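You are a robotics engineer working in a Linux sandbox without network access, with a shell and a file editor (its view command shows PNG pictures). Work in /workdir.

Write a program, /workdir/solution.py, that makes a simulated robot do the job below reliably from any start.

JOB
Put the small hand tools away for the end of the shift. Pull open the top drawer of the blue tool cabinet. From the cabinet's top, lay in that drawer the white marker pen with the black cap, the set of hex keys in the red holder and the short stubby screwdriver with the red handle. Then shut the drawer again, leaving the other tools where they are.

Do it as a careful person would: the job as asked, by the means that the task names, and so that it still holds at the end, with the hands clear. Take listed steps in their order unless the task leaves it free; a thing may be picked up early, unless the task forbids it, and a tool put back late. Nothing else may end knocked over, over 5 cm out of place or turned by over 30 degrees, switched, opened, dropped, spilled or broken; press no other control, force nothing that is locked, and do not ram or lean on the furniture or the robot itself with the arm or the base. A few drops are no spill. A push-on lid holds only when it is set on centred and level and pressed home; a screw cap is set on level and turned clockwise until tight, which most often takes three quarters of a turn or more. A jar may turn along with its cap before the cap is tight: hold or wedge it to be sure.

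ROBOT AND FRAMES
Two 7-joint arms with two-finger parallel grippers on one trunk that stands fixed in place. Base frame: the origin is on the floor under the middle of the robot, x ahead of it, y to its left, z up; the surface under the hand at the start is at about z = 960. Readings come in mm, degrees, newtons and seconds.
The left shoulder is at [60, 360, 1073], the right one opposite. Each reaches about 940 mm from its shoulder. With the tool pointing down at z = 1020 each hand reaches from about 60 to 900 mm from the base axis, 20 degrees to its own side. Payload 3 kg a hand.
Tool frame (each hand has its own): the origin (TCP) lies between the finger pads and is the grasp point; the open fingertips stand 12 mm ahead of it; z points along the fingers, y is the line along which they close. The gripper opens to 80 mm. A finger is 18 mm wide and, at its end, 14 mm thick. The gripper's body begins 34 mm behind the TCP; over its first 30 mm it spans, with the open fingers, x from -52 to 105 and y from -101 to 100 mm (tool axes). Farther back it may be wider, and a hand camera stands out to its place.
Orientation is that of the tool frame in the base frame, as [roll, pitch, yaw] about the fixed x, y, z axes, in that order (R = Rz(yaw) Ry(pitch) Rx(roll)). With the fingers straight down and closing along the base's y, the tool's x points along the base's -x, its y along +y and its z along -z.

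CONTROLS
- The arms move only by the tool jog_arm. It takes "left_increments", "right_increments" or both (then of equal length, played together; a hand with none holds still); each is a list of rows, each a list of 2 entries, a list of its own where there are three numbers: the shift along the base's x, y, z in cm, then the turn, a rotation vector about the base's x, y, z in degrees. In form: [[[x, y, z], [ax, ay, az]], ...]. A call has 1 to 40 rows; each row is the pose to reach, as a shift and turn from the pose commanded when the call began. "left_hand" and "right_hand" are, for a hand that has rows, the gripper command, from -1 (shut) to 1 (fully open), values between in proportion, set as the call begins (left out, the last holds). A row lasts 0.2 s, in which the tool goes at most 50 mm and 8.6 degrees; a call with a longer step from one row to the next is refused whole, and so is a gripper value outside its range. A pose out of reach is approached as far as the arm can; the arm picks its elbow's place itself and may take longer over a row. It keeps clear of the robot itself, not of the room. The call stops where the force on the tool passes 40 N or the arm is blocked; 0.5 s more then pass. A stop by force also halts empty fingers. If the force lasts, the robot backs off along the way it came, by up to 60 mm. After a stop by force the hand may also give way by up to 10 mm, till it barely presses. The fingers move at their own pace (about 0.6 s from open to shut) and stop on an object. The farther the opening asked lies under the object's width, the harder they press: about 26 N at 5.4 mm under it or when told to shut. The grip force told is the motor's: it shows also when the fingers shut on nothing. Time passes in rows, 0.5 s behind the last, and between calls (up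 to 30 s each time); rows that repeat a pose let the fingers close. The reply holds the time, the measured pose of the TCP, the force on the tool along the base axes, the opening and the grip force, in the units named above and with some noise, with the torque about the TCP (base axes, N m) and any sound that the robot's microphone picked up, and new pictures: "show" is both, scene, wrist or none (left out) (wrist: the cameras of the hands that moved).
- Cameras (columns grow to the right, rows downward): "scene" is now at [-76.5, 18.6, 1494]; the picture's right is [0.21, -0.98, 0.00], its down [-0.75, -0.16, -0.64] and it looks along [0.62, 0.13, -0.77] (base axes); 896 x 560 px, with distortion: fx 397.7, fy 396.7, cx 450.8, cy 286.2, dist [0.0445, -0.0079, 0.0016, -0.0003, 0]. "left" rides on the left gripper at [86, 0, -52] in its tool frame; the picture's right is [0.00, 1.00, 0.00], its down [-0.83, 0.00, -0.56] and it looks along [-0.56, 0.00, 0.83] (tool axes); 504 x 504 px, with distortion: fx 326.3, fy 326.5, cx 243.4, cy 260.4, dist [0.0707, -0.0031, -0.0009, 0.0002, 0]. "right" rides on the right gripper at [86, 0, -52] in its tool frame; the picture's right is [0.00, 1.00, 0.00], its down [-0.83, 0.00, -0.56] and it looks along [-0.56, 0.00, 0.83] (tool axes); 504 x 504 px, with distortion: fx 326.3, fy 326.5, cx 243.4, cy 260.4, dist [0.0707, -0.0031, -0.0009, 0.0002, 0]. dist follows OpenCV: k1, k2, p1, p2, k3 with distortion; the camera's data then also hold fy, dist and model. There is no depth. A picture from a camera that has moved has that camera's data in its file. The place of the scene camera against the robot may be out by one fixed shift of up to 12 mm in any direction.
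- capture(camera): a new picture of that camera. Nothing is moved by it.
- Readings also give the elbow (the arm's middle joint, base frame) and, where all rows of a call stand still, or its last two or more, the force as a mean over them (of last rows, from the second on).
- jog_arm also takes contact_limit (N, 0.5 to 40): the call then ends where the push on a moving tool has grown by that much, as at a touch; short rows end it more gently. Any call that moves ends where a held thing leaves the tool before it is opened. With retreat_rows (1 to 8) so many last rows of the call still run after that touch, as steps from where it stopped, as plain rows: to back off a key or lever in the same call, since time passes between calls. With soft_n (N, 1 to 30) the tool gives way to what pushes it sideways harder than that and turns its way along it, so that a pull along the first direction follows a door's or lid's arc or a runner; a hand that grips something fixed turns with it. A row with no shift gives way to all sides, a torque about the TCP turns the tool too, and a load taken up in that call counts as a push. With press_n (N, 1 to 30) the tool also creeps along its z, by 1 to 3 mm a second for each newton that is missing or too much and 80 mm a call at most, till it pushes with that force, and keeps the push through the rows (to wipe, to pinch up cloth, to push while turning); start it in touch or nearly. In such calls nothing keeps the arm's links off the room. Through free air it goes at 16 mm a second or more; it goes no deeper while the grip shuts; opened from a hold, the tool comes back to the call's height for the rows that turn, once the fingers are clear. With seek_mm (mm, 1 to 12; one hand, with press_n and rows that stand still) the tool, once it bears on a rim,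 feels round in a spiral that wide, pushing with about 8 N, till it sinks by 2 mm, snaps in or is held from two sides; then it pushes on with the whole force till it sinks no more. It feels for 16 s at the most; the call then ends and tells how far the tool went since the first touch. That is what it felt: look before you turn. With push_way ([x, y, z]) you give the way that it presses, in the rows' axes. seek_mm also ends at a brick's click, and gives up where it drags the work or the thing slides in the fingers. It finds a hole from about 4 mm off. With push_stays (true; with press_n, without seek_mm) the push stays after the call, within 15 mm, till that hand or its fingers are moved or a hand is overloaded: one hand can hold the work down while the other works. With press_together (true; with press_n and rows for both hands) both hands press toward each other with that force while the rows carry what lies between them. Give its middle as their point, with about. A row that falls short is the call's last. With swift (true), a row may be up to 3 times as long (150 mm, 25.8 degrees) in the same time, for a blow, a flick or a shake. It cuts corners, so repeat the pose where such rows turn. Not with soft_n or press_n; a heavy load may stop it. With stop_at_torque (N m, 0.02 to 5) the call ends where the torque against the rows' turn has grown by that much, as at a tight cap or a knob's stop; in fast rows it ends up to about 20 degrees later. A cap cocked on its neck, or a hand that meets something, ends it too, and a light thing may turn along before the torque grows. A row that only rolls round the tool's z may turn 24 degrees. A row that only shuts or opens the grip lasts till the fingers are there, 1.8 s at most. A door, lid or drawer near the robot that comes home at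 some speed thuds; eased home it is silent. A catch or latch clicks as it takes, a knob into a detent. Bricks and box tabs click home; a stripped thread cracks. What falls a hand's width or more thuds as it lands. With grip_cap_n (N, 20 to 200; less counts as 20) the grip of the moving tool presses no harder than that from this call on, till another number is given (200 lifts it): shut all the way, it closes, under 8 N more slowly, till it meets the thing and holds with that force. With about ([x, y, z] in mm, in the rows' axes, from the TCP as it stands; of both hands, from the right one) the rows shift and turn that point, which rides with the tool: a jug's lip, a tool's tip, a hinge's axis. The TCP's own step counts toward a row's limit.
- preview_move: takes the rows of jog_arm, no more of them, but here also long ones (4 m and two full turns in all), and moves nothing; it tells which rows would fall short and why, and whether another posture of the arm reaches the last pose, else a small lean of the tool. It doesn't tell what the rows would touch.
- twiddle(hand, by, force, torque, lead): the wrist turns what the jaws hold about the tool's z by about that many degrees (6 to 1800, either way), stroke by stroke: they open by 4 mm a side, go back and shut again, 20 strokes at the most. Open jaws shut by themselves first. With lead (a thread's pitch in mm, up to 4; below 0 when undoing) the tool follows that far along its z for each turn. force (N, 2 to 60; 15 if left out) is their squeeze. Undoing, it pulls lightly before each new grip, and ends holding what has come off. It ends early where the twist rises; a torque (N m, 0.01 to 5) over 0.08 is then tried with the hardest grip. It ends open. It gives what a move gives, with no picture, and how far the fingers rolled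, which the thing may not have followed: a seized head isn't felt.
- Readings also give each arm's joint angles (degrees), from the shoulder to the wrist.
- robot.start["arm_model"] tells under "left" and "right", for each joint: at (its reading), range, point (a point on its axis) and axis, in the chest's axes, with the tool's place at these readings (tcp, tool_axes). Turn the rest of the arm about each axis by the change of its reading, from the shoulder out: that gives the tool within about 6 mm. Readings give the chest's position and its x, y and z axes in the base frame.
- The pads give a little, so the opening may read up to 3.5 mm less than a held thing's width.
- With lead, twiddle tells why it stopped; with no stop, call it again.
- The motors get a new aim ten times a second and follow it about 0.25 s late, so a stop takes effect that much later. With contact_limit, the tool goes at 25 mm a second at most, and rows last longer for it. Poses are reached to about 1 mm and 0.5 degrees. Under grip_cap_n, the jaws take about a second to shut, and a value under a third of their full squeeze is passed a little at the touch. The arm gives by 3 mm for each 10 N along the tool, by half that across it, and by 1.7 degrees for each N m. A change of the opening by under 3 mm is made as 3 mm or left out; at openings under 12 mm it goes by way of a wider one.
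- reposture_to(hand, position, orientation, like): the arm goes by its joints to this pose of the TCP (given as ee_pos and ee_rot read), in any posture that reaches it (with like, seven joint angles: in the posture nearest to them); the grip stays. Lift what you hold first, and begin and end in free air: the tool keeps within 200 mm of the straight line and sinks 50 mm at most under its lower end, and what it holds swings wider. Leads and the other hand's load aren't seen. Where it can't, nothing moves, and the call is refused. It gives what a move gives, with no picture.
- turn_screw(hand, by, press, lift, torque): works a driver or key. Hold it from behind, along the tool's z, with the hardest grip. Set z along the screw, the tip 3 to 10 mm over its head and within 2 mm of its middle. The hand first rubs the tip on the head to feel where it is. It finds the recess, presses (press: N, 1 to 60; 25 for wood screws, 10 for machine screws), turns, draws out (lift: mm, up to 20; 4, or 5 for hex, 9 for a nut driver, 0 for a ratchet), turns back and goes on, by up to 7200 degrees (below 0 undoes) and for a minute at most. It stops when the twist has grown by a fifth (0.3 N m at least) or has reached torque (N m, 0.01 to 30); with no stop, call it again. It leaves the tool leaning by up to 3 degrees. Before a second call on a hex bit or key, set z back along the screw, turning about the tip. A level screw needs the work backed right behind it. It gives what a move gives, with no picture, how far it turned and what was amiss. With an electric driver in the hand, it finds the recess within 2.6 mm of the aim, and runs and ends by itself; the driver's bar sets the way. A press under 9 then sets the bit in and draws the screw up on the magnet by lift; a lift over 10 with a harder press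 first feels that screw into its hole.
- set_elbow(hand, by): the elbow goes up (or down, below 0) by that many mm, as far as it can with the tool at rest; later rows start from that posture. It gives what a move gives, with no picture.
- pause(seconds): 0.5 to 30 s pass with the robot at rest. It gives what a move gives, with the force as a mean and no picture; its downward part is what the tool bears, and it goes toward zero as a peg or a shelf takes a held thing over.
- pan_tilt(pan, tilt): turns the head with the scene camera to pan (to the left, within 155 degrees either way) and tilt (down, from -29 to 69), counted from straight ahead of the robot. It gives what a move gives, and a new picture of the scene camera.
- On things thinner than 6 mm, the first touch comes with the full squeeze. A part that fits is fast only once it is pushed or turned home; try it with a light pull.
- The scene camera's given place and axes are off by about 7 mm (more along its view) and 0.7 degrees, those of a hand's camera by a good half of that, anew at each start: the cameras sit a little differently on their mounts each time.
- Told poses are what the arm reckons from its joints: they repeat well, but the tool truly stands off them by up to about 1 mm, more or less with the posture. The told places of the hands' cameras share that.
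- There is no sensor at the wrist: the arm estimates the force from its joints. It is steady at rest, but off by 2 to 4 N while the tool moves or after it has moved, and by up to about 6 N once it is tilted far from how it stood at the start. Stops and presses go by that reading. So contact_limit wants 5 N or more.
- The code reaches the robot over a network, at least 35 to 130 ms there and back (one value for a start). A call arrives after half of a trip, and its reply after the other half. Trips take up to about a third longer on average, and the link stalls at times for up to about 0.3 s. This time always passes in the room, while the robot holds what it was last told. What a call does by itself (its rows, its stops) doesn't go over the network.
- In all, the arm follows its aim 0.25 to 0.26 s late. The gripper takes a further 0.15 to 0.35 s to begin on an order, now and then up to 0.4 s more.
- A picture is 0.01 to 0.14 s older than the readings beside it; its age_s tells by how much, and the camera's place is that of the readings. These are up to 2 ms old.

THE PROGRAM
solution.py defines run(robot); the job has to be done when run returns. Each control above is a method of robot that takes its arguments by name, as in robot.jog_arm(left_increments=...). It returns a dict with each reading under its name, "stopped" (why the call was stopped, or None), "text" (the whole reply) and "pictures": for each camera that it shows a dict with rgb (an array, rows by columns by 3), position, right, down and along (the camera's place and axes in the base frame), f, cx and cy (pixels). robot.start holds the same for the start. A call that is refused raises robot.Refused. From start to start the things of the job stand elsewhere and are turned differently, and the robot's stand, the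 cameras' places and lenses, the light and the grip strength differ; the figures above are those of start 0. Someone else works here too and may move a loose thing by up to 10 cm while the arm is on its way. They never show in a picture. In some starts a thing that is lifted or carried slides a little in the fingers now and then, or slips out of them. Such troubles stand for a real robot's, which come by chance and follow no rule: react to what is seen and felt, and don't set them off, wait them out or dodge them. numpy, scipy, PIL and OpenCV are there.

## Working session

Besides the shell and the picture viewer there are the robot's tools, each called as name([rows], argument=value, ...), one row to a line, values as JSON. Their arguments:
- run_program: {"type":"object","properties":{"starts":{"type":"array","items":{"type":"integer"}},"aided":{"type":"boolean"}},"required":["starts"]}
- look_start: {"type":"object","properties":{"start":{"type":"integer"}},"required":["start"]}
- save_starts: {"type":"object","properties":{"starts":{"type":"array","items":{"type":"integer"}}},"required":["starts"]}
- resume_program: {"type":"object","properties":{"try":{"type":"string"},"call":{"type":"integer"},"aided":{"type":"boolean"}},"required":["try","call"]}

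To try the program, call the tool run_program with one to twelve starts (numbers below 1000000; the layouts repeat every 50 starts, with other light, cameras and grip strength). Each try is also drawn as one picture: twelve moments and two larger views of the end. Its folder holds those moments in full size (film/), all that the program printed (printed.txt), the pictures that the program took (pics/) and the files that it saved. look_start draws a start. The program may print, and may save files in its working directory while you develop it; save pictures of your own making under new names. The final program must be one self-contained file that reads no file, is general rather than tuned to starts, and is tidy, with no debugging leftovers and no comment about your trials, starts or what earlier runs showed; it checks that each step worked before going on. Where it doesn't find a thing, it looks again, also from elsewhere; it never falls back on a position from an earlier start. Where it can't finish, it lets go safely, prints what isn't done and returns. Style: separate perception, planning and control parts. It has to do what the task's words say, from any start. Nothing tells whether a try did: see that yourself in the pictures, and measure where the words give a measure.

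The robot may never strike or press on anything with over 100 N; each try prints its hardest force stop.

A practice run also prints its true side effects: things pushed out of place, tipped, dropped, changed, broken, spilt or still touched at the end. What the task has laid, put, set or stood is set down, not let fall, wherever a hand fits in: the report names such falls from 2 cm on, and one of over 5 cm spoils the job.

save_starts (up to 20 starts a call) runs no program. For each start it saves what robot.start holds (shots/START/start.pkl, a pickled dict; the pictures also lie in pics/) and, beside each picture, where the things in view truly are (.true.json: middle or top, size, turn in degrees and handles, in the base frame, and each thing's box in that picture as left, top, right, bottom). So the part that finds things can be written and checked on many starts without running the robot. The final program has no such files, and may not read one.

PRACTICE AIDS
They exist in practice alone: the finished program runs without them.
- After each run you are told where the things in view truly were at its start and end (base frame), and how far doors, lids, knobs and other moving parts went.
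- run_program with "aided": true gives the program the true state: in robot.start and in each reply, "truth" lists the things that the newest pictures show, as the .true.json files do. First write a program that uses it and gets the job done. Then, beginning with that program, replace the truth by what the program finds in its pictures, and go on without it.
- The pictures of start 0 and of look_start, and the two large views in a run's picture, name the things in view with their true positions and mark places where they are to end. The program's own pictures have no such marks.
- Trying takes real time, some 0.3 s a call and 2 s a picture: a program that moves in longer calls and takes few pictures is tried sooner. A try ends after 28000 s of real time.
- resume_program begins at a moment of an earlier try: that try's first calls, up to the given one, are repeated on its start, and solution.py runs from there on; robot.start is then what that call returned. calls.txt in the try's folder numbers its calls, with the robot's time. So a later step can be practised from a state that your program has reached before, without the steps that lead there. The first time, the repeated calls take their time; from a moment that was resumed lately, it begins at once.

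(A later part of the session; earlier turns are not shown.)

View /workdir/v/a.png

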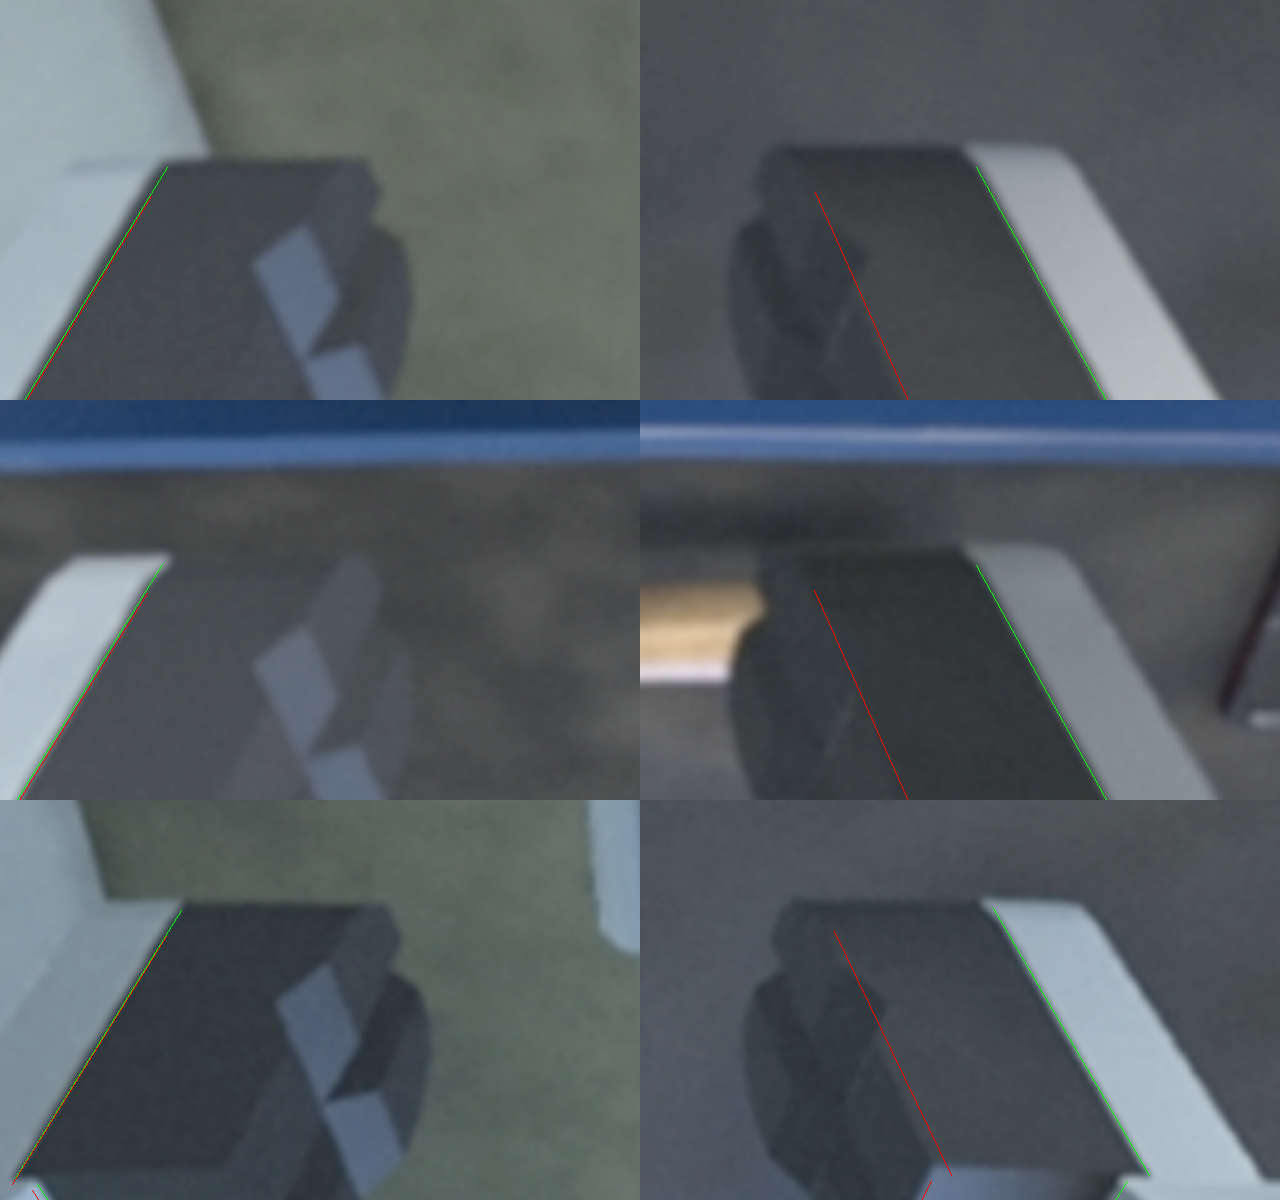

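```bash
cd /workdir && wc -l src/*.py && cat src/p0.py && cat src/p1.py
```

```text
   91 src/dev.py
  275 src/p0.py
  435 src/p1.py
  305 src/p2.py
  155 src/p3.py
  386 src/p4.py
 1647 total
"""Put the marker pen, the hex key set and the stubby screwdriver into the top drawer.

The file has five parts: models (what the cabinet, the tools and the gripper are like),
perception (where they are), planning (how to take and lay a tool), control (moving the
arms) and the job itself. Lengths are in mm, angles in degrees, forces in newtons.
A planar pose is (x, y, yaw).
"""
import contextlib
import itertools
from dataclasses import dataclass, field, replace

import cv2
import numpy as np
from scipy.spatial.transform import Rotation

X, Y, Z = np.eye(3)
TOOL_DOWN = np.diag([-1.0, 1.0, -1.0])  # fingers down, camera towards the robot


def turn(axis, degrees):
    return Rotation.from_rotvec(np.asarray(axis) * degrees, degrees=True).as_matrix()


def wrapped(angle):
    return (angle + 180.0) % 360.0 - 180.0


def placed(points, pose, height=0.0):
    """Points given in the frame of a planar pose, in the base frame."""
    return np.asarray(points, float) @ turn(Z, pose[2]).T + [pose[0], pose[1], height]


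def placed_many(points, poses, height=0.0):
    """The same for many poses at once: poses by points by 3."""
    yaw = np.radians(poses[:, 2:3])
    cos, sin = np.cos(yaw).astype(np.float32), np.sin(yaw).astype(np.float32)
    x, y, z = points.T.astype(np.float32)
    out = np.empty((len(poses), len(points), 3), np.float32)
    out[..., 0] = cos * x - sin * y + poses[:, 0:1]
    out[..., 1] = sin * x + cos * y + poses[:, 1:2]
    out[..., 2] = z + height
    return out


def grid(*axes):
    return np.array(list(itertools.product(*axes)), float)


def spaced(low, high, step):
    return np.linspace(low, high, int(np.ceil((high - low) / step)) + 1)


# ======================================================================================
# Models
# ======================================================================================

# The cabinet's frame lies in the middle of its front face; x points into the cabinet.
MAT_Z = 960.0
RIM_Z = 970.0
RIM_WIDTH = 8.0
TOP_DEPTH = 460.0
TOP_HALF_WIDTH = 340.0
DRAWER_FLOOR_Z = 852.0
DRAWER_EDGE_Z = 930.0
DRAWER_HALF_WIDTH = 283.0  # inside
PANEL_THICKNESS = 18.0
PANEL_HALF_WIDTH = 315.0
PULL_DEPTH = 35.0  # the pull is an angle section: a flat top and a lip turned down
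PULL_HALF_WIDTH = 291.0
PULL_HEIGHT = 24.0
PULL_MIDDLE_Z = 916.5

# How a patch of surface looks. PLAIN stands for anything but the thing's own colour, and
# GLOSSY for steel and black plastic, which may or may not shine.
RED, BLUE, WHITE, WOOD, KEYS, PLAIN, GLOSSY = range(7)
SAMPLE_STEP = 1.5
ASPECT_CELL = 2.0


def turned(height, look, *profile):
    """Surface samples (point, normal, look) of a round body along x, from (x, radius) pairs."""
    rows = []
    for (x0, r0), (x1, r1) in zip(profile, profile[1:]):
        slope = np.arctan2(r0 - r1, x1 - x0)
        count = int(np.ceil(np.hypot(x1 - x0, r1 - r0) / SAMPLE_STEP))
        for share in (np.arange(count) + 0.5) / count:
            radius = r0 + share * (r1 - r0)
            around = np.linspace(0, 2 * np.pi, int(2 * np.pi * radius / SAMPLE_STEP) + 3)[1:]
            rows += [[x0 + share * (x1 - x0), radius * np.cos(a), height + radius * np.sin(a),
                      np.sin(slope), np.cos(slope) * np.cos(a), np.cos(slope) * np.sin(a), look]
                     for a in around]
    return np.array(rows)


def face(xs, ys, zs, normal, look):
    """Surface samples of a rectangle; of its three spans one is a single number."""
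    axes = [[span] if np.isscalar(span) else
            spaced(span[0] + SAMPLE_STEP / 2, span[1] - SAMPLE_STEP / 2, SAMPLE_STEP)
            for span in (xs, ys, zs)]
    points = grid(*axes)
    return np.c_[points, np.tile([*normal, look], (len(points), 1))]


def bar(xs, ys, zs, look):
    """Top and long sides of a box."""
    return np.vstack([face(xs, ys, zs[1], Z, look), face(xs, ys[0], zs, -Y, look),
                      face(xs, ys[1], zs, Y, look)])


def nose_down(samples, degrees, pivot):
    """Surface samples tipped forwards about a point."""
    rotation = turn(Y, degrees).T
    return np.c_[(samples[:, :3] - pivot) @ rotation + pivot, samples[:, 3:6] @ rotation, samples[:, 6]]


@dataclass
class Hold:
    """Where a tool is gripped: across its long axis, at a point on that axis."""
    height: float  # of the axis above the support
    width: float
    places: dict  # along the axis, with what speaks against each
    bites: tuple  # how far the pads reach past the axis, the best one first
    loose_bites: tuple  # the same where the fingers only have to push the tool aside
    most_roll: int  # of the hand round the axis


@dataclass
class Tip:
    """The glossy front part that tells a tool's ends apart, as a stretch of its axis."""
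    start: tuple
    end: tuple
    radius: float


class Shape:
    """A tool lying on a level support, along x, with its middle above the origin."""

    def __init__(self, parts, colour, anchor, least_match, clue=None, hold=None, pivot=None, tip=None):
        self.samples = np.vstack(parts)
        self.solid = self.samples[:, :3]
        self.colour = colour  # its main look
        self.clue = colour if clue is None else clue  # the look by which it is searched for
        self.anchor = np.array(anchor, float)  # a point with that look
        self.least_match = least_match
        self.hold = hold
        self.pivot = pivot  # turned end for end about this x, it looks much the same
        self.tip = tip
        self.length = np.ptp(self.solid[:, 0])
        self.outline = self.solid[::7]
        self.coloured = self.samples[::7, 6] < PLAIN  # of the outline's points
        self.aspects = {}

    def aspect(self, sight):
        """Points and looks of what is visible from a direction, in random order.

        Each stands for the same area of the picture. Small things get a plain border, in
        which their colour has to have ended.
        """
        key = tuple(np.round(8 * sight / np.linalg.norm(sight)).astype(int))
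        if key not in self.aspects:
            towards = np.array(key) / np.linalg.norm(key)
            across = np.cross(towards, X if abs(towards[0]) < 0.7 else Y)
            across /= np.linalg.norm(across)
            plane = np.array([across, np.cross(towards, across)])
            front = self.samples[self.samples[:, 3:6] @ towards > 0]
            front = front[np.argsort(-front[:, :3] @ towards)]
            cells = np.floor(front[:, :3] @ plane.T / ASPECT_CELL).astype(int)
            low = cells.min(axis=0) - 5
            cells, first = np.unique(cells - low, axis=0, return_index=True)
            points, looks = front[first, :3], front[first, 6]
            middles = (cells + low + 0.5) * ASPECT_CELL
            points = points + (middles - points @ plane.T) @ plane
            if self.length < 150:
                filled = np.zeros(cells.max(axis=0) + 6, np.uint8)
                filled[tuple(cells.T)] = 1
                ring = np.argwhere(cv2.dilate(filled, np.ones((7, 7), np.uint8))
                                   > cv2.dilate(filled, np.ones((3, 3), np.uint8)))
                nearest = np.linalg.norm(ring[:, None] - cells, axis=2).argmin(axis=1)
                border = points[nearest] + (ring - cells[nearest]) * ASPECT_CELL @ plane
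                points, looks = np.vstack([points, border]), np.r_[looks, np.full(len(ring), PLAIN)]
            order = np.random.default_rng(0).permutation(np.nonzero(looks != GLOSSY)[0])
            self.aspects[key] = points[order], looks[order].astype(np.intp)
        return self.aspects[key]


MARKER, HEX_SET, STUBBY = "marker pen", "hex key set", "stubby screwdriver"
LEVEL, BRUSH, FLAT_DRIVER = "spirit level", "wire brush", "flat screwdriver"
WANTED = (MARKER, HEX_SET, STUBBY)
HEX_PLACES = {-2: 0, -11: 0.6, 7: 0.9, -20: 3.5}  # it is heavy, and swings down if held off its middle

# The ways each thing can lie. Large and distinct things come first: what they explain in
# a picture is not offered to the later ones.
SHAPES = {
    LEVEL: [Shape([bar((-217, -21), (-11, 11), (0, 52), RED),
                   bar((21, 217), (-11, 11), (0, 52), RED),
                   bar((-21, 21), (-11, 11), (0, 50), PLAIN),
                   bar((-225, -217), (-11, 11), (0, 52), PLAIN),
                   bar((217, 225), (-11, 11), (0, 52), PLAIN)],
                  RED, (75, 0, 40), 0.4)],
    BRUSH: [Shape([bar((-133, -15), (-8.5, 8.5), (32, 40), WOOD),
                   bar((-15, 128), (-12.5, 12.5), (31, 40), WOOD),
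                   bar((-135, 135), (-15, 15), (20, 30), GLOSSY)],
                  WOOD, (50, 0, 38), 0.35)],
    HEX_SET: [Shape([face((-52.5, 52.5), -17.5, (0, 27), -Y, RED),
                     face((-52.5, 52.5), 17.5, (0, 27), Y, RED),
                     face((-52.5, 52.5), (-17.5, -13), 27, Z, RED),
                     face((-52.5, 52.5), (13, 17.5), 27, Z, RED),
                     face((-41, 31), (-11, -4), 24, Z, KEYS),
                     face((-41, 23), (-4, 1.5), 24, Z, KEYS),
                     face((-41, 11), (1.5, 10), 24, Z, KEYS)],
                    RED, (-10, 0, 24), 0.3, clue=KEYS, pivot=0,
                    hold=Hold(14, 35, HEX_PLACES, (7, 4, 1, -2), (2, -3, -7), 16)),
              Shape([bar((-52.5, 52.5), (-14, 14), (0, 35), RED)],
                    RED, (0, 0, 35), 0.45,
                    hold=Hold(17.5, 28, HEX_PLACES, (8, 4, 1, -2), (2, -4, -9), 16))],
    STUBBY: [Shape([nose_down(part, 5, (-27, 0, 16.5)) for part in (
                    turned(16.5, RED, (-47, 0), (-45.5, 9), (-42.5, 14), (-39.5, 16.3)),
                    turned(16.5, PLAIN, (-39.5, 16.5), (-30, 17.5), (-16, 17), (-5, 12.2)),
                    turned(16.5, RED, (-5, 12.2), (3, 13.3), (4.6, 11), (5, 3)),
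                    turned(16.5, GLOSSY, (5, 3), (47.5, 3)))],
                   RED, (-1, 0, 21), 0.2,
                   hold=Hold(16.5, 35, {-27: 0, -32: 0.4, -21: 0.7}, (10, 7.5, 5, 3), (3, -1, -5), 24),
                   pivot=-21, tip=Tip((10, 0, 13.3), (27, 0, 11.8), 5))],
    FLAT_DRIVER: [Shape([turned(15.5, BLUE, (-109, 0), (-106, 11), (-94, 16.5)),
                         turned(15.5, PLAIN, (-94, 16.5), (-27, 13)),
                         turned(15.5, BLUE, (-27, 13), (-9, 12.5)),
                         turned(15.5, PLAIN, (-9, 3), (107, 3))],
                        BLUE, (-18, 0, 24), 0.3)],
    MARKER: [Shape([turned(9, GLOSSY, (-67.5, 7), (-59, 8)),
                    turned(9, WHITE, (-59, 9), (19, 9)),
                    turned(9, GLOSSY, (19, 9.5), (67.5, 9))],
                   WHITE, (-20, 0, 13), 0.35,
                   hold=Hold(9, 18, {-2: 0, -14: 0.3, 8: 0.6, -28: 1, 30: 1.4, -42: 2}, (5.5, 4, 2.5, 1), (0, -3.5), 16),
                   pivot=-20, tip=Tip((34, 0, 9), (62, 0, 9), 13))],
}

# The gripper in the tool frame, as boxes (x span, y span, z span). A finger's y counts
# outwards from its pad.
OPEN_WIDTH = 80.0
FINGERTIP = 12.5
PAD_CORNER = np.array([7.0, 0.0, 11.0])
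FINGER_BOXES = [((-9, 9), (0, 14), (4, FINGERTIP)), ((-9, 9), (0, 16), (-9, 4)),
                ((-10.5, 10.5), (8, 24), (-34, -14))]
HAND_BOXES = [((-19, 20), (-95, 95), (-100, -34)), ((-19, 20), (-103, 103), (-100, -44)),
              ((-52, -22), (-18, 18), (-88, -43)),  # housing opposite the camera
              ((75, 102), (-15, 15), (-88, -47)), ((95, 111), (-15, 15), (-80, -62)),  # camera
              ((-46, 46), (-25, 25), (-200, -103)), ((-33, 33), (-95, 46), (-150, -103))]
# Where a finger's dark pad borders on its light body: two ends and the way to the light side.
PAD_EDGES = [((9.4, 8.7, 9.6), (9.4, 8.9, -5.0), Y), ((9.4, 7.8, -5.3), (-8.6, 7.8, -4.8), Y),
             ((-8.6, 7.8, -4.8), (-8.6, 0.0, -4.8), -X)]
WRIST_BEHIND = 207.0  # the wrist's centre from the TCP, along and across the tool
WRIST_ASIDE = 88.0


def box_skin(boxes, step):
    """Points on the faces of boxes."""
    skins = []
    for box in boxes:
        points = grid(*(spaced(low, high, step) for low, high in box))
        skins.append(points[np.isclose(points[:, :, None], box).any(axis=(1, 2))])
    return np.vstack(skins)


def both_fingers(finger, opening):
    one = finger + [0, opening / 2, 0]
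    return np.vstack([one, one * [1, -1, 1]])


FINGER_SKIN = box_skin(FINGER_BOXES, 6)
HAND_SKIN = box_skin(HAND_BOXES, 14)
HAND_CORNERS = np.vstack([box_skin(HAND_BOXES, 1000),
                          both_fingers(box_skin(FINGER_BOXES, 1000), OPEN_WIDTH)])



# ======================================================================================
# Perception
# ======================================================================================

def ramp(values, low, high):
    return np.clip((values - low) / (high - low), 0.0, 1.0)


class View:
    """A picture with its camera, and the parts of it that are hidden or explained."""

    def __init__(self, picture, correction=0.0):
        self.position = (np.asarray(picture["position"]) + correction).astype(np.float32)
        self.axes = np.array([picture["right"], picture["down"], picture["along"]], np.float32)
        self.matrix = np.array([[picture["f"], 0, picture["cx"]],
                                [0, picture.get("fy", picture["f"]), picture["cy"]], [0, 0, 1]])
        self.distortion = np.array(picture.get("dist", np.zeros(5)), float)
        self.rgb = cv2.GaussianBlur(np.asarray(picture["rgb"], np.float32), (0, 0), 0.7)
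        self.grey = self.rgb.mean(axis=2)
        red, _, blue = self.rgb.transpose(2, 0, 1)
        self.blueness = ramp((blue - red) / (blue + 10), 0.22, 0.45)
        self.free = np.ones(self.grey.shape, np.uint8)

    def pixels(self, points):
        """Columns and rows of points, and whether they lie in front of the lens."""
        local = (points - self.position) @ self.axes.T
        depth = np.maximum(local[..., 2], 1.0)
        x, y = np.clip(local[..., 0] / depth, -2, 2), np.clip(local[..., 1] / depth, -2, 2)
        k1, k2, p1, p2, k3 = self.distortion.tolist()
        (fx, _, cx), (_, fy, cy) = self.matrix[:2].tolist()
        r2 = np.minimum(x * x + y * y, 3.0)
        scale = 1 + r2 * (k1 + r2 * (k2 + r2 * k3))
        u = fx * (x * scale + 2 * p1 * x * y + p2 * (r2 + 2 * x * x)) + cx
        v = fy * (y * scale + 2 * p2 * x * y + p1 * (r2 + 2 * y * y)) + cy
        return u, v, local[..., 2] > 1.0

    def cells(self, points):
        """Rows and columns to index the picture with, and which points can be seen there."""
        u, v, ahead = self.pixels(points)
        rows, columns = self.grey.shape
        inside = ahead & (u >= 0) & (u <= columns - 1) & (v >= 0) & (v <= rows - 1)
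        row = np.where(inside, v + 0.5, 0).astype(np.intp)
        column = np.where(inside, u + 0.5, 0).astype(np.intp)
        return row, column, inside & (self.free[row, column] > 0)

    def sample(self, image, points):
        row, column, seen = self.cells(points)
< truncated lines 331-421 >
....max() - 0.004].mean(axis=0)
    return shift @ orientation if scores.max() > 0.3 else None


def climb(score, pose, steps):
    """Improve a planar pose by pattern search with the given (shift, turn) step sizes."""
    moves = grid((0, -1, 1), (0, -1, 1), (0, -1, 1))
    for shift, swing in steps:
        for _ in range(6):
            poses = pose + moves @ turn(Z, pose[2]).T * [shift, shift, swing]
            best = int(np.argmax(score(poses)))
            pose = poses[best]
            if best == 0:
                break
    return pose


def rim_line(inset):
    """Points round the cabinet's top, that far inside the rim, and their outward normals."""
    front, back = RIM_WIDTH + inset, TOP_DEPTH - RIM_WIDTH - inset
    side = TOP_HALF_WIDTH - RIM_WIDTH - inset
    across, along = np.linspace(-320, 320, 101), np.linspace(20, TOP_DEPTH - 20, 67)
    edges = [(grid([front], across, [0]), -X), (grid([back], across, [0]), X),
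             (grid(along, [-side], [0]), -Y), (grid(along, [side], [0]), Y)]
    return (np.vstack([points for points, _ in edges]),
            np.vstack([np.tile(normal, (len(points), 1)) for points, normal in edges]))


def rim_contrast(view, poses, bands):
    """How well the blue of the rim ends where the mat would begin, from -1 to 1."""
    edge, outward = rim_line(1.2)  # blur lets the blue reach a little over the mat
    camera = turn(Z, -poses[0, 2]) @ (view.position - [*poses[0, :2], 0])
    from_outside = ((camera - edge) * outward).sum(axis=1) > 0
    edge[:, 2] = np.where(from_outside, RIM_Z, MAT_Z - 2)
    contrast = 0.0
    for band in bands:
        rim, rim_seen = view.sample(view.blueness, placed_many(edge + band * outward, poses))
        mat, mat_seen = view.sample(view.blueness, placed_many(edge - band * outward, poses))
        contrast += ((rim - mat) * (rim_seen & mat_seen)).mean(axis=1)
    return contrast / len(bands)


def refine_cabinet(views, guess):
    """The cabinet's pose from views of its whole top and a rough guess; or None."""
    poses = guess + grid(np.arange(-48, 49, 4), np.arange(-48, 49, 4), np.arange(-3, 4))
    fits = []
    for view in views:
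        pose = climb(lambda near: rim_contrast(view, near, (1, 2.5, 4, 5.5, 7)),
                     poses[rim_contrast(view, poses, (3, 6)).argmax()], ((2, 0.3), (1, 0.15), (0.5, 0.08)))
        if rim_contrast(view, pose[None], (5,))[0] > 0.2:
            fits.append(pose)
    return np.mean(fits, axis=0) if fits else None


def nudge_cabinet(view, cabinet):
    """The cabinet's pose, shifted a little to suit whatever part of the rim a close view shows."""
    shifts = grid(spaced(-7, 7, 0.5), spaced(-7, 7, 0.5), [0])
    scores = rim_contrast(view, cabinet + shifts, (0.7, 1.5, 3)) - 2e-4 * (shifts ** 2).sum(axis=1)
    return cabinet + shifts[scores.argmax()]


def find_cabinet(view):
    """The rough pose of the dark mat in its blue rim, from a distant view; or None."""
    near_blue = cv2.dilate(view.blueness, np.ones((11, 11), np.uint8))
    dark = (1 - view.blueness) * ramp(view.grey / np.median(view.grey), 2.0, 1.3)
    across, along = np.linspace(-290, 290, 16), np.linspace(50, 400, 8)
    front, behind_front = grid([0], across, [0]), grid([RIM_WIDTH + 8], across, [0])
    sides = grid(along, (-TOP_HALF_WIDTH, TOP_HALF_WIDTH), [0])
    inside = np.vstack([grid((35, 55, 100, 250, 400), across[::2], [0]), sides * [1, 0.91, 1]])
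    best, best_score = None, 0.35
    for yaw in np.arange(-12, 12.1, 1.5):
        poses = grid(np.arange(250, 680, 5), np.arange(-360, 361, 10), [yaw])
        scores = 1.0
        for image, points, power in ((view.blueness, front, 1), (dark, behind_front, 1),
                                     (near_blue, sides, 2), (dark, inside, 3)):
            values, seen = view.sample(image, placed_many(points, poses, RIM_Z))
            scores = scores * (values * seen).mean(axis=1) ** power
        if scores.max() > best_score:
            best, best_score = poses[scores > 0.97 * scores.max()].mean(axis=0), scores.max()
    return best


def drawer_opening(view, cabinet):
    """How far the top drawer is out, from where its blue panel meets the pull; or None."""
    across = np.linspace(-250, 250, 51)
    dull = 1 - view.blueness
    dark = dull * ramp(view.grey, 130, 90)

    def share(image, offsets):
        strip = placed(grid(offsets, across, [0]), cabinet, DRAWER_EDGE_Z)
        values, seen = view.sample(image, strip)
        return values[seen].mean() if seen.mean() > 0.15 else 0.0

    def score(opening):
        inside = share(dark, np.linspace(30 - opening, -30, 6)) if opening > 70 else 0.0
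        return inside * min(share(view.blueness, np.array([1, 3, 6, 10]) - opening),
                            share(dull, np.array([-1, -3, -6, -10]) - opening))

    openings = np.arange(70.0, 380.0)
    scores = np.array([score(opening) for opening in openings])
    return float(openings[scores.argmax()]) if scores.max() > 0.5 else None


@dataclass
class Sighting:
    shape: Shape
    pose: np.ndarray
    support: float  # height of what it lies on
    evidence: float = 0.0  # pixels that speak for it, less those that speak against
    match: float = 0.0  # the same as a share of its coloured pixels
    seen: float = 0.0  # share of its coloured parts that the picture shows
    sureness: float = 0.0  # that it points this way and not the other, as log odds

    @property
    def in_drawer(self):
        return self.support == DRAWER_FLOOR_Z

    def outline(self):
        return placed(self.shape.outline, self.pose, self.support)

    def is_credible(self):
        least_seen = min(0.3, 40 / self.shape.length)
        return self.match >= self.shape.least_match and self.seen >= least_seen and self.evidence > 40

    def is_clear(self):
        return self.seen > 0.7 and self.match > 1.3 * self.shape.least_match


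class Finder:
    """Fits the shapes to one picture of one support: the mat, or the drawer's floor."""

    def __init__(self, view, cabinet, support, xs, half_width):
        self.view, self.cabinet, self.support = view, cabinet, support
        self.xs, self.half_width = xs, half_width
        ground = grid(spaced(xs[0] + 8, xs[1] - 8, 8), spaced(8 - half_width, half_width - 8, 8), [5])
        ground = placed(ground, cabinet, support)
        values, seen = view.sample(view.grey, ground)
        self.looks = view.looks(support, max(float(np.median(values[seen])), 15.0) if seen.any() else 45.0)
        window = np.zeros_like(view.free)
        u, v, ahead = view.pixels(ground)
        if ahead.sum() > 2:
            cv2.fillConvexPoly(window, cv2.convexHull(np.c_[u, v][ahead].astype(np.int32)), 1)
        self.looks[BLUE] *= window  # the cabinet's own blue is no tool's

    def on_support(self, points, slack=0.0):
        local = (points[:, :2] - self.cabinet[:2]) @ turn(Z, self.cabinet[2])[:2, :2]
        return ((local[:, 0] > self.xs[0] - slack) & (local[:, 0] < self.xs[1] + slack)
                & (np.abs(local[:, 1]) < self.half_width + slack))

    def weigh(self, shape, poses, count):
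        """For neighbouring poses: the evidence, the coloured pixels seen, and their share."""
        sight = self.view.position - placed([shape.anchor], poses[0], self.support)[0]
        points, looks = shape.aspect(turn(Z, -poses[0, 2]) @ sight)
        coloured = looks[:count] != PLAIN
        there = placed_many(points[:count], poses, self.support)
        pixels = ((ASPECT_CELL * self.view.matrix[0, 0]) ** 2 * max(1, len(points) / count)
                  / ((there[0] - self.view.position) ** 2).sum(axis=1))
        row, column, seen = self.view.cells(there)
        likeness = self.looks[np.where(coloured, looks[:count], shape.colour), row, column]
        votes = np.where(coloured, 2 * likeness - 1, -likeness)
        return (votes * seen) @ pixels, (seen & coloured) @ pixels, seen[:, coloured].mean(axis=1)

    def judge(self, shape, pose):
        (evidence,), (shown,), (share,) = self.weigh(shape, pose[None], 2500)
        return Sighting(shape, pose, self.support, evidence, evidence / (shown + 1e-6), share)

    def refine(self, shape, pose, shifts=(5, 2.5, 1.2, 0.6)):
        steps = [(shift, shift * 120 / shape.length) for shift in shifts]
        return self.judge(shape, climb(lambda poses: self.weigh(shape, poses, 1500)[0], pose, steps))

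    def guesses(self, shape):
        """The few best poses among those that put the shape's anchor on its clue colour."""
        v, u = np.nonzero((self.looks[shape.clue] > 0.5) & (self.view.free > 0))
        if len(u) < 10:
            return []
        spots = self.view.onto_plane(u, v, self.support + shape.anchor[2])
        cell = 4.0 + shape.length / 80
        spots = np.unique(np.round(spots[self.on_support(spots), :2] / cell), axis=0) * cell
        spots = spots[::len(spots) // 1200 + 1]
        patches = np.floor(spots / max(80, shape.length)) @ [1, 100]
        best = []
        for patch in np.unique(patches):
            near = spots[patches == patch]
            for yaw in np.arange(0, 360, min(15, 2000 / shape.length)):
                poses = np.c_[near - (turn(Z, yaw) @ shape.anchor)[:2], np.full(len(near), yaw)]
                evidence = self.weigh(shape, poses, 350)[0]
                best.append((evidence.max(), poses[evidence.argmax()]))
        return [pose for evidence, pose in sorted(best, key=lambda b: -b[0])[:8] if evidence > 0]

    def search(self, name):
        """The best fit of a thing anywhere on the support, or None."""
        for shape in SHAPES[name]:
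            fits = [self.refine(shape, pose) for pose in self.guesses(shape)]
            fits = [fit for fit in fits if fit.is_credible() and self.on_support(
                placed(shape.outline[shape.coloured], fit.pose), RIM_WIDTH).mean() > 0.85]
            if fits:
                return max(fits, key=lambda fit: fit.evidence)
        return None

    def follow(self, name, known):
        """Where a thing is now, given where it was: there still, elsewhere, or None."""
        in_view = self.judge(known.shape, known.pose).seen
        fit = self.refine(known.shape, known.pose, (2.5, 1.2, 0.6))
        enough = max(0.75 * known.match, known.shape.least_match) if name in WANTED else 0.0
        if fit.seen < 0.1 and name in WANTED or fit.match < enough:
            found = self.search(name)
            if found and found.evidence > fit.evidence and (in_view > 0.5 or found.is_clear()):
                return self.oriented(found, known)
            if in_view > 0.5 and not fit.is_credible():
                return None
        if fit.seen > 0.8 and fit.is_credible():
            return self.oriented(fit, known)
        return replace(known, seen=fit.seen if fit.is_credible() else 0.0)

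    def oriented(self, thing, known=None):
        """The fit, turned end for end if this picture and the earlier ones speak for that."""
        shape, tip = thing.shape, thing.shape.tip
        if shape.pivot is None:
            return thing
        x, y, _ = placed([[2 * shape.pivot, 0, 0]], thing.pose)[0]
        other = self.refine(shape, np.array([x, y, thing.pose[2] + 180]), (2.5, 1.2, 0.6))
        odds = (3 if tip else 12) * (thing.match - other.match)
        for sign, fit in ((1, thing), (-1, other)) if tip else ():
            streaks = self.view.streaks(*placed([tip.start, tip.end], fit.pose, self.support), tip.radius)
            if streaks is not None:
                odds += sign * np.clip(np.log(streaks / 0.01 + 1e-6), -1.2, 1.5)
        if known is not None:
            alike = np.cos(np.radians(thing.pose[2] - known.pose[2]))
            odds += known.sureness * np.sign(alike) * (abs(alike) > 0.8)
        return replace(thing if odds >= 0 else other, sureness=min(abs(odds), 2.2))


@dataclass
class Scene:
    """What is known: the cabinet's pose, how far the drawer is out, and the things by name."""
    cabinet: np.ndarray
    opening: float = 0.0
    things: dict = field(default_factory=dict)

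    def point(self, x, y, z):
        """A point given in the cabinet's frame."""
        return placed([[x, y, z]], self.cabinet)[0]

    def top_finder(self, view):
        return Finder(view, self.cabinet, MAT_Z, (RIM_WIDTH, TOP_DEPTH - RIM_WIDTH),
                      TOP_HALF_WIDTH - RIM_WIDTH)

    def drawer_finder(self, view):
        view.cover(placed(grid(spaced(0, TOP_DEPTH, 20), spaced(-TOP_HALF_WIDTH, TOP_HALF_WIDTH, 20),
                               (DRAWER_EDGE_Z, RIM_Z)), self.cabinet), 2)
        view.cover(placed(grid(np.array([-PULL_DEPTH, PANEL_THICKNESS]) - self.opening,
                               spaced(-PANEL_HALF_WIDTH, PANEL_HALF_WIDTH, 20), [DRAWER_EDGE_Z]),
                          self.cabinet), 2)
        return Finder(view, self.cabinet, DRAWER_FLOOR_Z, (PANEL_THICKNESS - self.opening, 80.0),
                      DRAWER_HALF_WIDTH)

    def survey(self, views):
        """Find the things on the top afresh, each where the views together speak for it most."""
        finders = [self.top_finder(view) for view in views]
        for name in SHAPES:
            known = self.things.get(name)
            if known is not None and known.in_drawer:
                continue
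            options = [[finder.refine(found.shape, found.pose, (2.5, 1.2)) for finder in finders]
                       for found in filter(None, (finder.search(name) for finder in finders))]
            fits = max(options, default=[], key=lambda fits: sum(fit.evidence for fit in fits)
                       + max(fit.evidence for fit in fits))
            found, own = None, {}
            for finder, fit in sorted(zip(finders, fits), key=lambda pair: pair[1].evidence):
                if fit.is_credible():
                    found = own[finder] = finder.oriented(fit, found)
            if self.note(name, found):
                for finder in finders:
                    finder.view.cover(own.get(finder, self.things[name]).outline(), 3)

    def note(self, name, found):
        """Record a sighting or its lack. Of the tools that stay, only a clear one counts."""
        if name in WANTED or name not in self.things or found and found.is_clear():
            self.things.pop(name, None)
            if found:
                self.things[name] = found
        return name in self.things

    def update(self, finder):
        """Bring what is known of one support up to date with a view of a part of it."""
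        for name in SHAPES:
            known = self.things.get(name)
            if known is None and (name in WANTED or finder.support == MAT_Z):
                found = finder.search(name)
                found = finder.oriented(found) if found and found.seen > 0.5 else None
            elif known is not None and known.support == finder.support:
                found = finder.follow(name, known)
            else:
                continue
            if self.note(name, found):
                finder.view.cover(self.things[name].outline(), 3)
```

```bash
cd /workdir && sed -n 48,150p src/p1.py
```

```text
        return image[row, column], seen

    def onto_plane(self, u, v, height):
        """Where the rays through pixels meet a level plane."""
        pixels = np.c_[u, v].astype(np.float64).reshape(-1, 1, 2)
        flat = cv2.undistortPoints(pixels, self.matrix, self.distortion).reshape(-1, 2)
        rays = np.c_[flat, np.ones(len(flat))] @ self.axes
        rays = rays[rays[:, 2] < -0.1]
        return self.position + rays * ((height - self.position[2]) / rays[:, 2:])

    def cover(self, points, margin):
        """Leave out of later searches what a convex thing hides, with a margin in mm."""
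        u, v, ahead = self.pixels(points)
        if ahead.sum() < 3:
            return
        hull = cv2.convexHull(np.c_[u, v][ahead].round().astype(np.int32))
        distance = np.median(np.linalg.norm(points - self.position, axis=1))
        cv2.fillConvexPoly(self.free, hull, 0)
        cv2.polylines(self.free, [hull], True, 0, int(2 * margin * self.matrix[0, 0] / distance) + 1)

    def cover_fingers(self, position, orientation, opening):
        for box in FINGER_BOXES:
            for finger in np.split(both_fingers(grid(*box), opening), 2):
                self.cover(finger @ orientation.T + position, 6)

    def streaks(self, start, end, radius):
        """How strongly fine streaks run along a line, within a radius of it; None if unseen."""
        across = np.cross(end - start, self.position - start)
        offsets = np.arange(-radius - 5, radius + 5.1, 0.5)
        strip = (np.linspace(start, end, 24)[:, None]
                 + offsets[:, None] * across / np.linalg.norm(across)).astype(np.float32)
        inner = np.abs(offsets) <= radius
        rows = self.cells(strip)[2][:, inner].all(axis=1)
        if rows.sum() < 7:
            return None
        rgb = cv2.remap(self.rgb, *self.pixels(strip)[:2], cv2.INTER_LINEAR)
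        shade = np.log(rgb.mean(axis=2) + 8)
        detail = shade - cv2.GaussianBlur(shade, (21, 1), 2.5)
        coloured = (np.ptp(rgb, axis=2) > 0.4 * (rgb.max(axis=2) + 10)).astype(np.uint8)
        coloured = cv2.erode(coloured, np.ones((1, 7), np.uint8))
        detail[cv2.dilate(coloured, np.ones((3, 19), np.uint8)) > 0] = 0
        return np.abs(np.median(detail[rows][:, inner], axis=0)).mean()

    def looks(self, support, ground):
        """How much each pixel has each look, given the dark support's height and brightness."""
        red, green, blue = self.rgb.transpose(2, 0, 1)
        top, bottom = self.rgb.max(axis=2), self.rgb.min(axis=2)
        warmth = (green - blue) / (red + 10)
        looks = np.zeros((PLAIN, *red.shape), np.float32)
        looks[RED] = ramp((red - green - 0.5 * np.maximum(blue - red, 0)) / (red + 20)
                          - 2.5 * np.maximum(warmth - 0.03, 0), 0.08, 0.24)
        looks[BLUE] = self.blueness * ramp(top / ground, 1.2, 1.8)
        span = int(30 * self.matrix[0, 0] / max(self.position[2] - support, 60)) | 1
        around = cv2.morphologyEx(cv2.blur(bottom, (3, 3)), cv2.MORPH_OPEN, np.ones((span, span), np.uint8))
        lift = bottom / (np.clip(around, 0.6 * ground, 2.5 * ground) + 3)
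        looks[WHITE] = ((0.8 * ramp(lift, 1.15, 1.5) + 0.2 * ramp(lift, 1.7, 2.3))
                        * ramp(bottom / (top + 1), 0.5, 0.65))
        looks[WOOD] = (ramp(warmth, 0.05, 0.13) * ramp((red - green) / (red + 10), 0.0, 0.06)
                       * ramp(red / ground, 1.2, 1.7) * (1 - looks[RED]))
        leafy = ramp((green - red) / (green + 10), 0.15, 0.3) * ramp(top / ground, 1.1, 1.6)
        looks[KEYS] = np.maximum.reduce([looks[BLUE], looks[WHITE], leafy,
                                         ramp(warmth, 0.2, 0.35) * ramp(top / ground, 1.2, 1.8)])
        return looks


def camera_offset(view, position, orientation, opening):
    """How far a hand's camera sits off its told place (tool axes), judged by the finger pads.

    None if the pads' edges don't show clearly.
    """
    lines = [np.linspace(start, end, int(1.4 * np.linalg.norm(np.subtract(start, end))))[1:-1]
             for start, end, _ in PAD_EDGES]
    edge = np.vstack(lines)
    to_light = np.repeat([way for _, _, way in PAD_EDGES], [len(line) for line in lines], axis=0)
    shade = np.log(view.grey + 8)

    def score(shifts, bands):
        contrast = 0.0
        for band in bands:
            (light, light_seen), (dark, dark_seen) = (
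                view.sample(shade, both_fingers(edge + way * to_light, opening) @ orientation.T
                            + position - shifts[:, None]) for way in (band, -band))
            contrast += (np.clip(light - dark, -0.3, 0.5) * (light_seen & dark_seen)).mean(axis=1)
        return contrast / len(bands)

    shifts = grid(spaced(-10, 10, 1.25), spaced(-10, 10, 1.25), spaced(-16, 16, 2)) @ view.axes
    shift = shifts[score(shifts, (1, 2)).argmax()]
    for step in (0.6, 0.25):
        shifts = shift + step * grid(range(-3, 4), range(-3, 4), range(-6, 7, 2)) @ view.axes
        scores = score(shifts, (0.3, 0.6))
        shift = shifts[scores > scores.max() - 0.004].mean(axis=0)
    return shift @ orientation if scores.max() > 0.3 else None


def climb(score, pose, steps):
    """Improve a planar pose by pattern search with the given (shift, turn) step sizes."""
    moves = grid((0, -1, 1), (0, -1, 1), (0, -1, 1))
    for shift, swing in steps:
        for _ in range(6):
            poses = pose + moves @ turn(Z, pose[2]).T * [shift, shift, swing]
            best = int(np.argmax(score(poses)))
            pose = poses[best]
            if best == 0:
```

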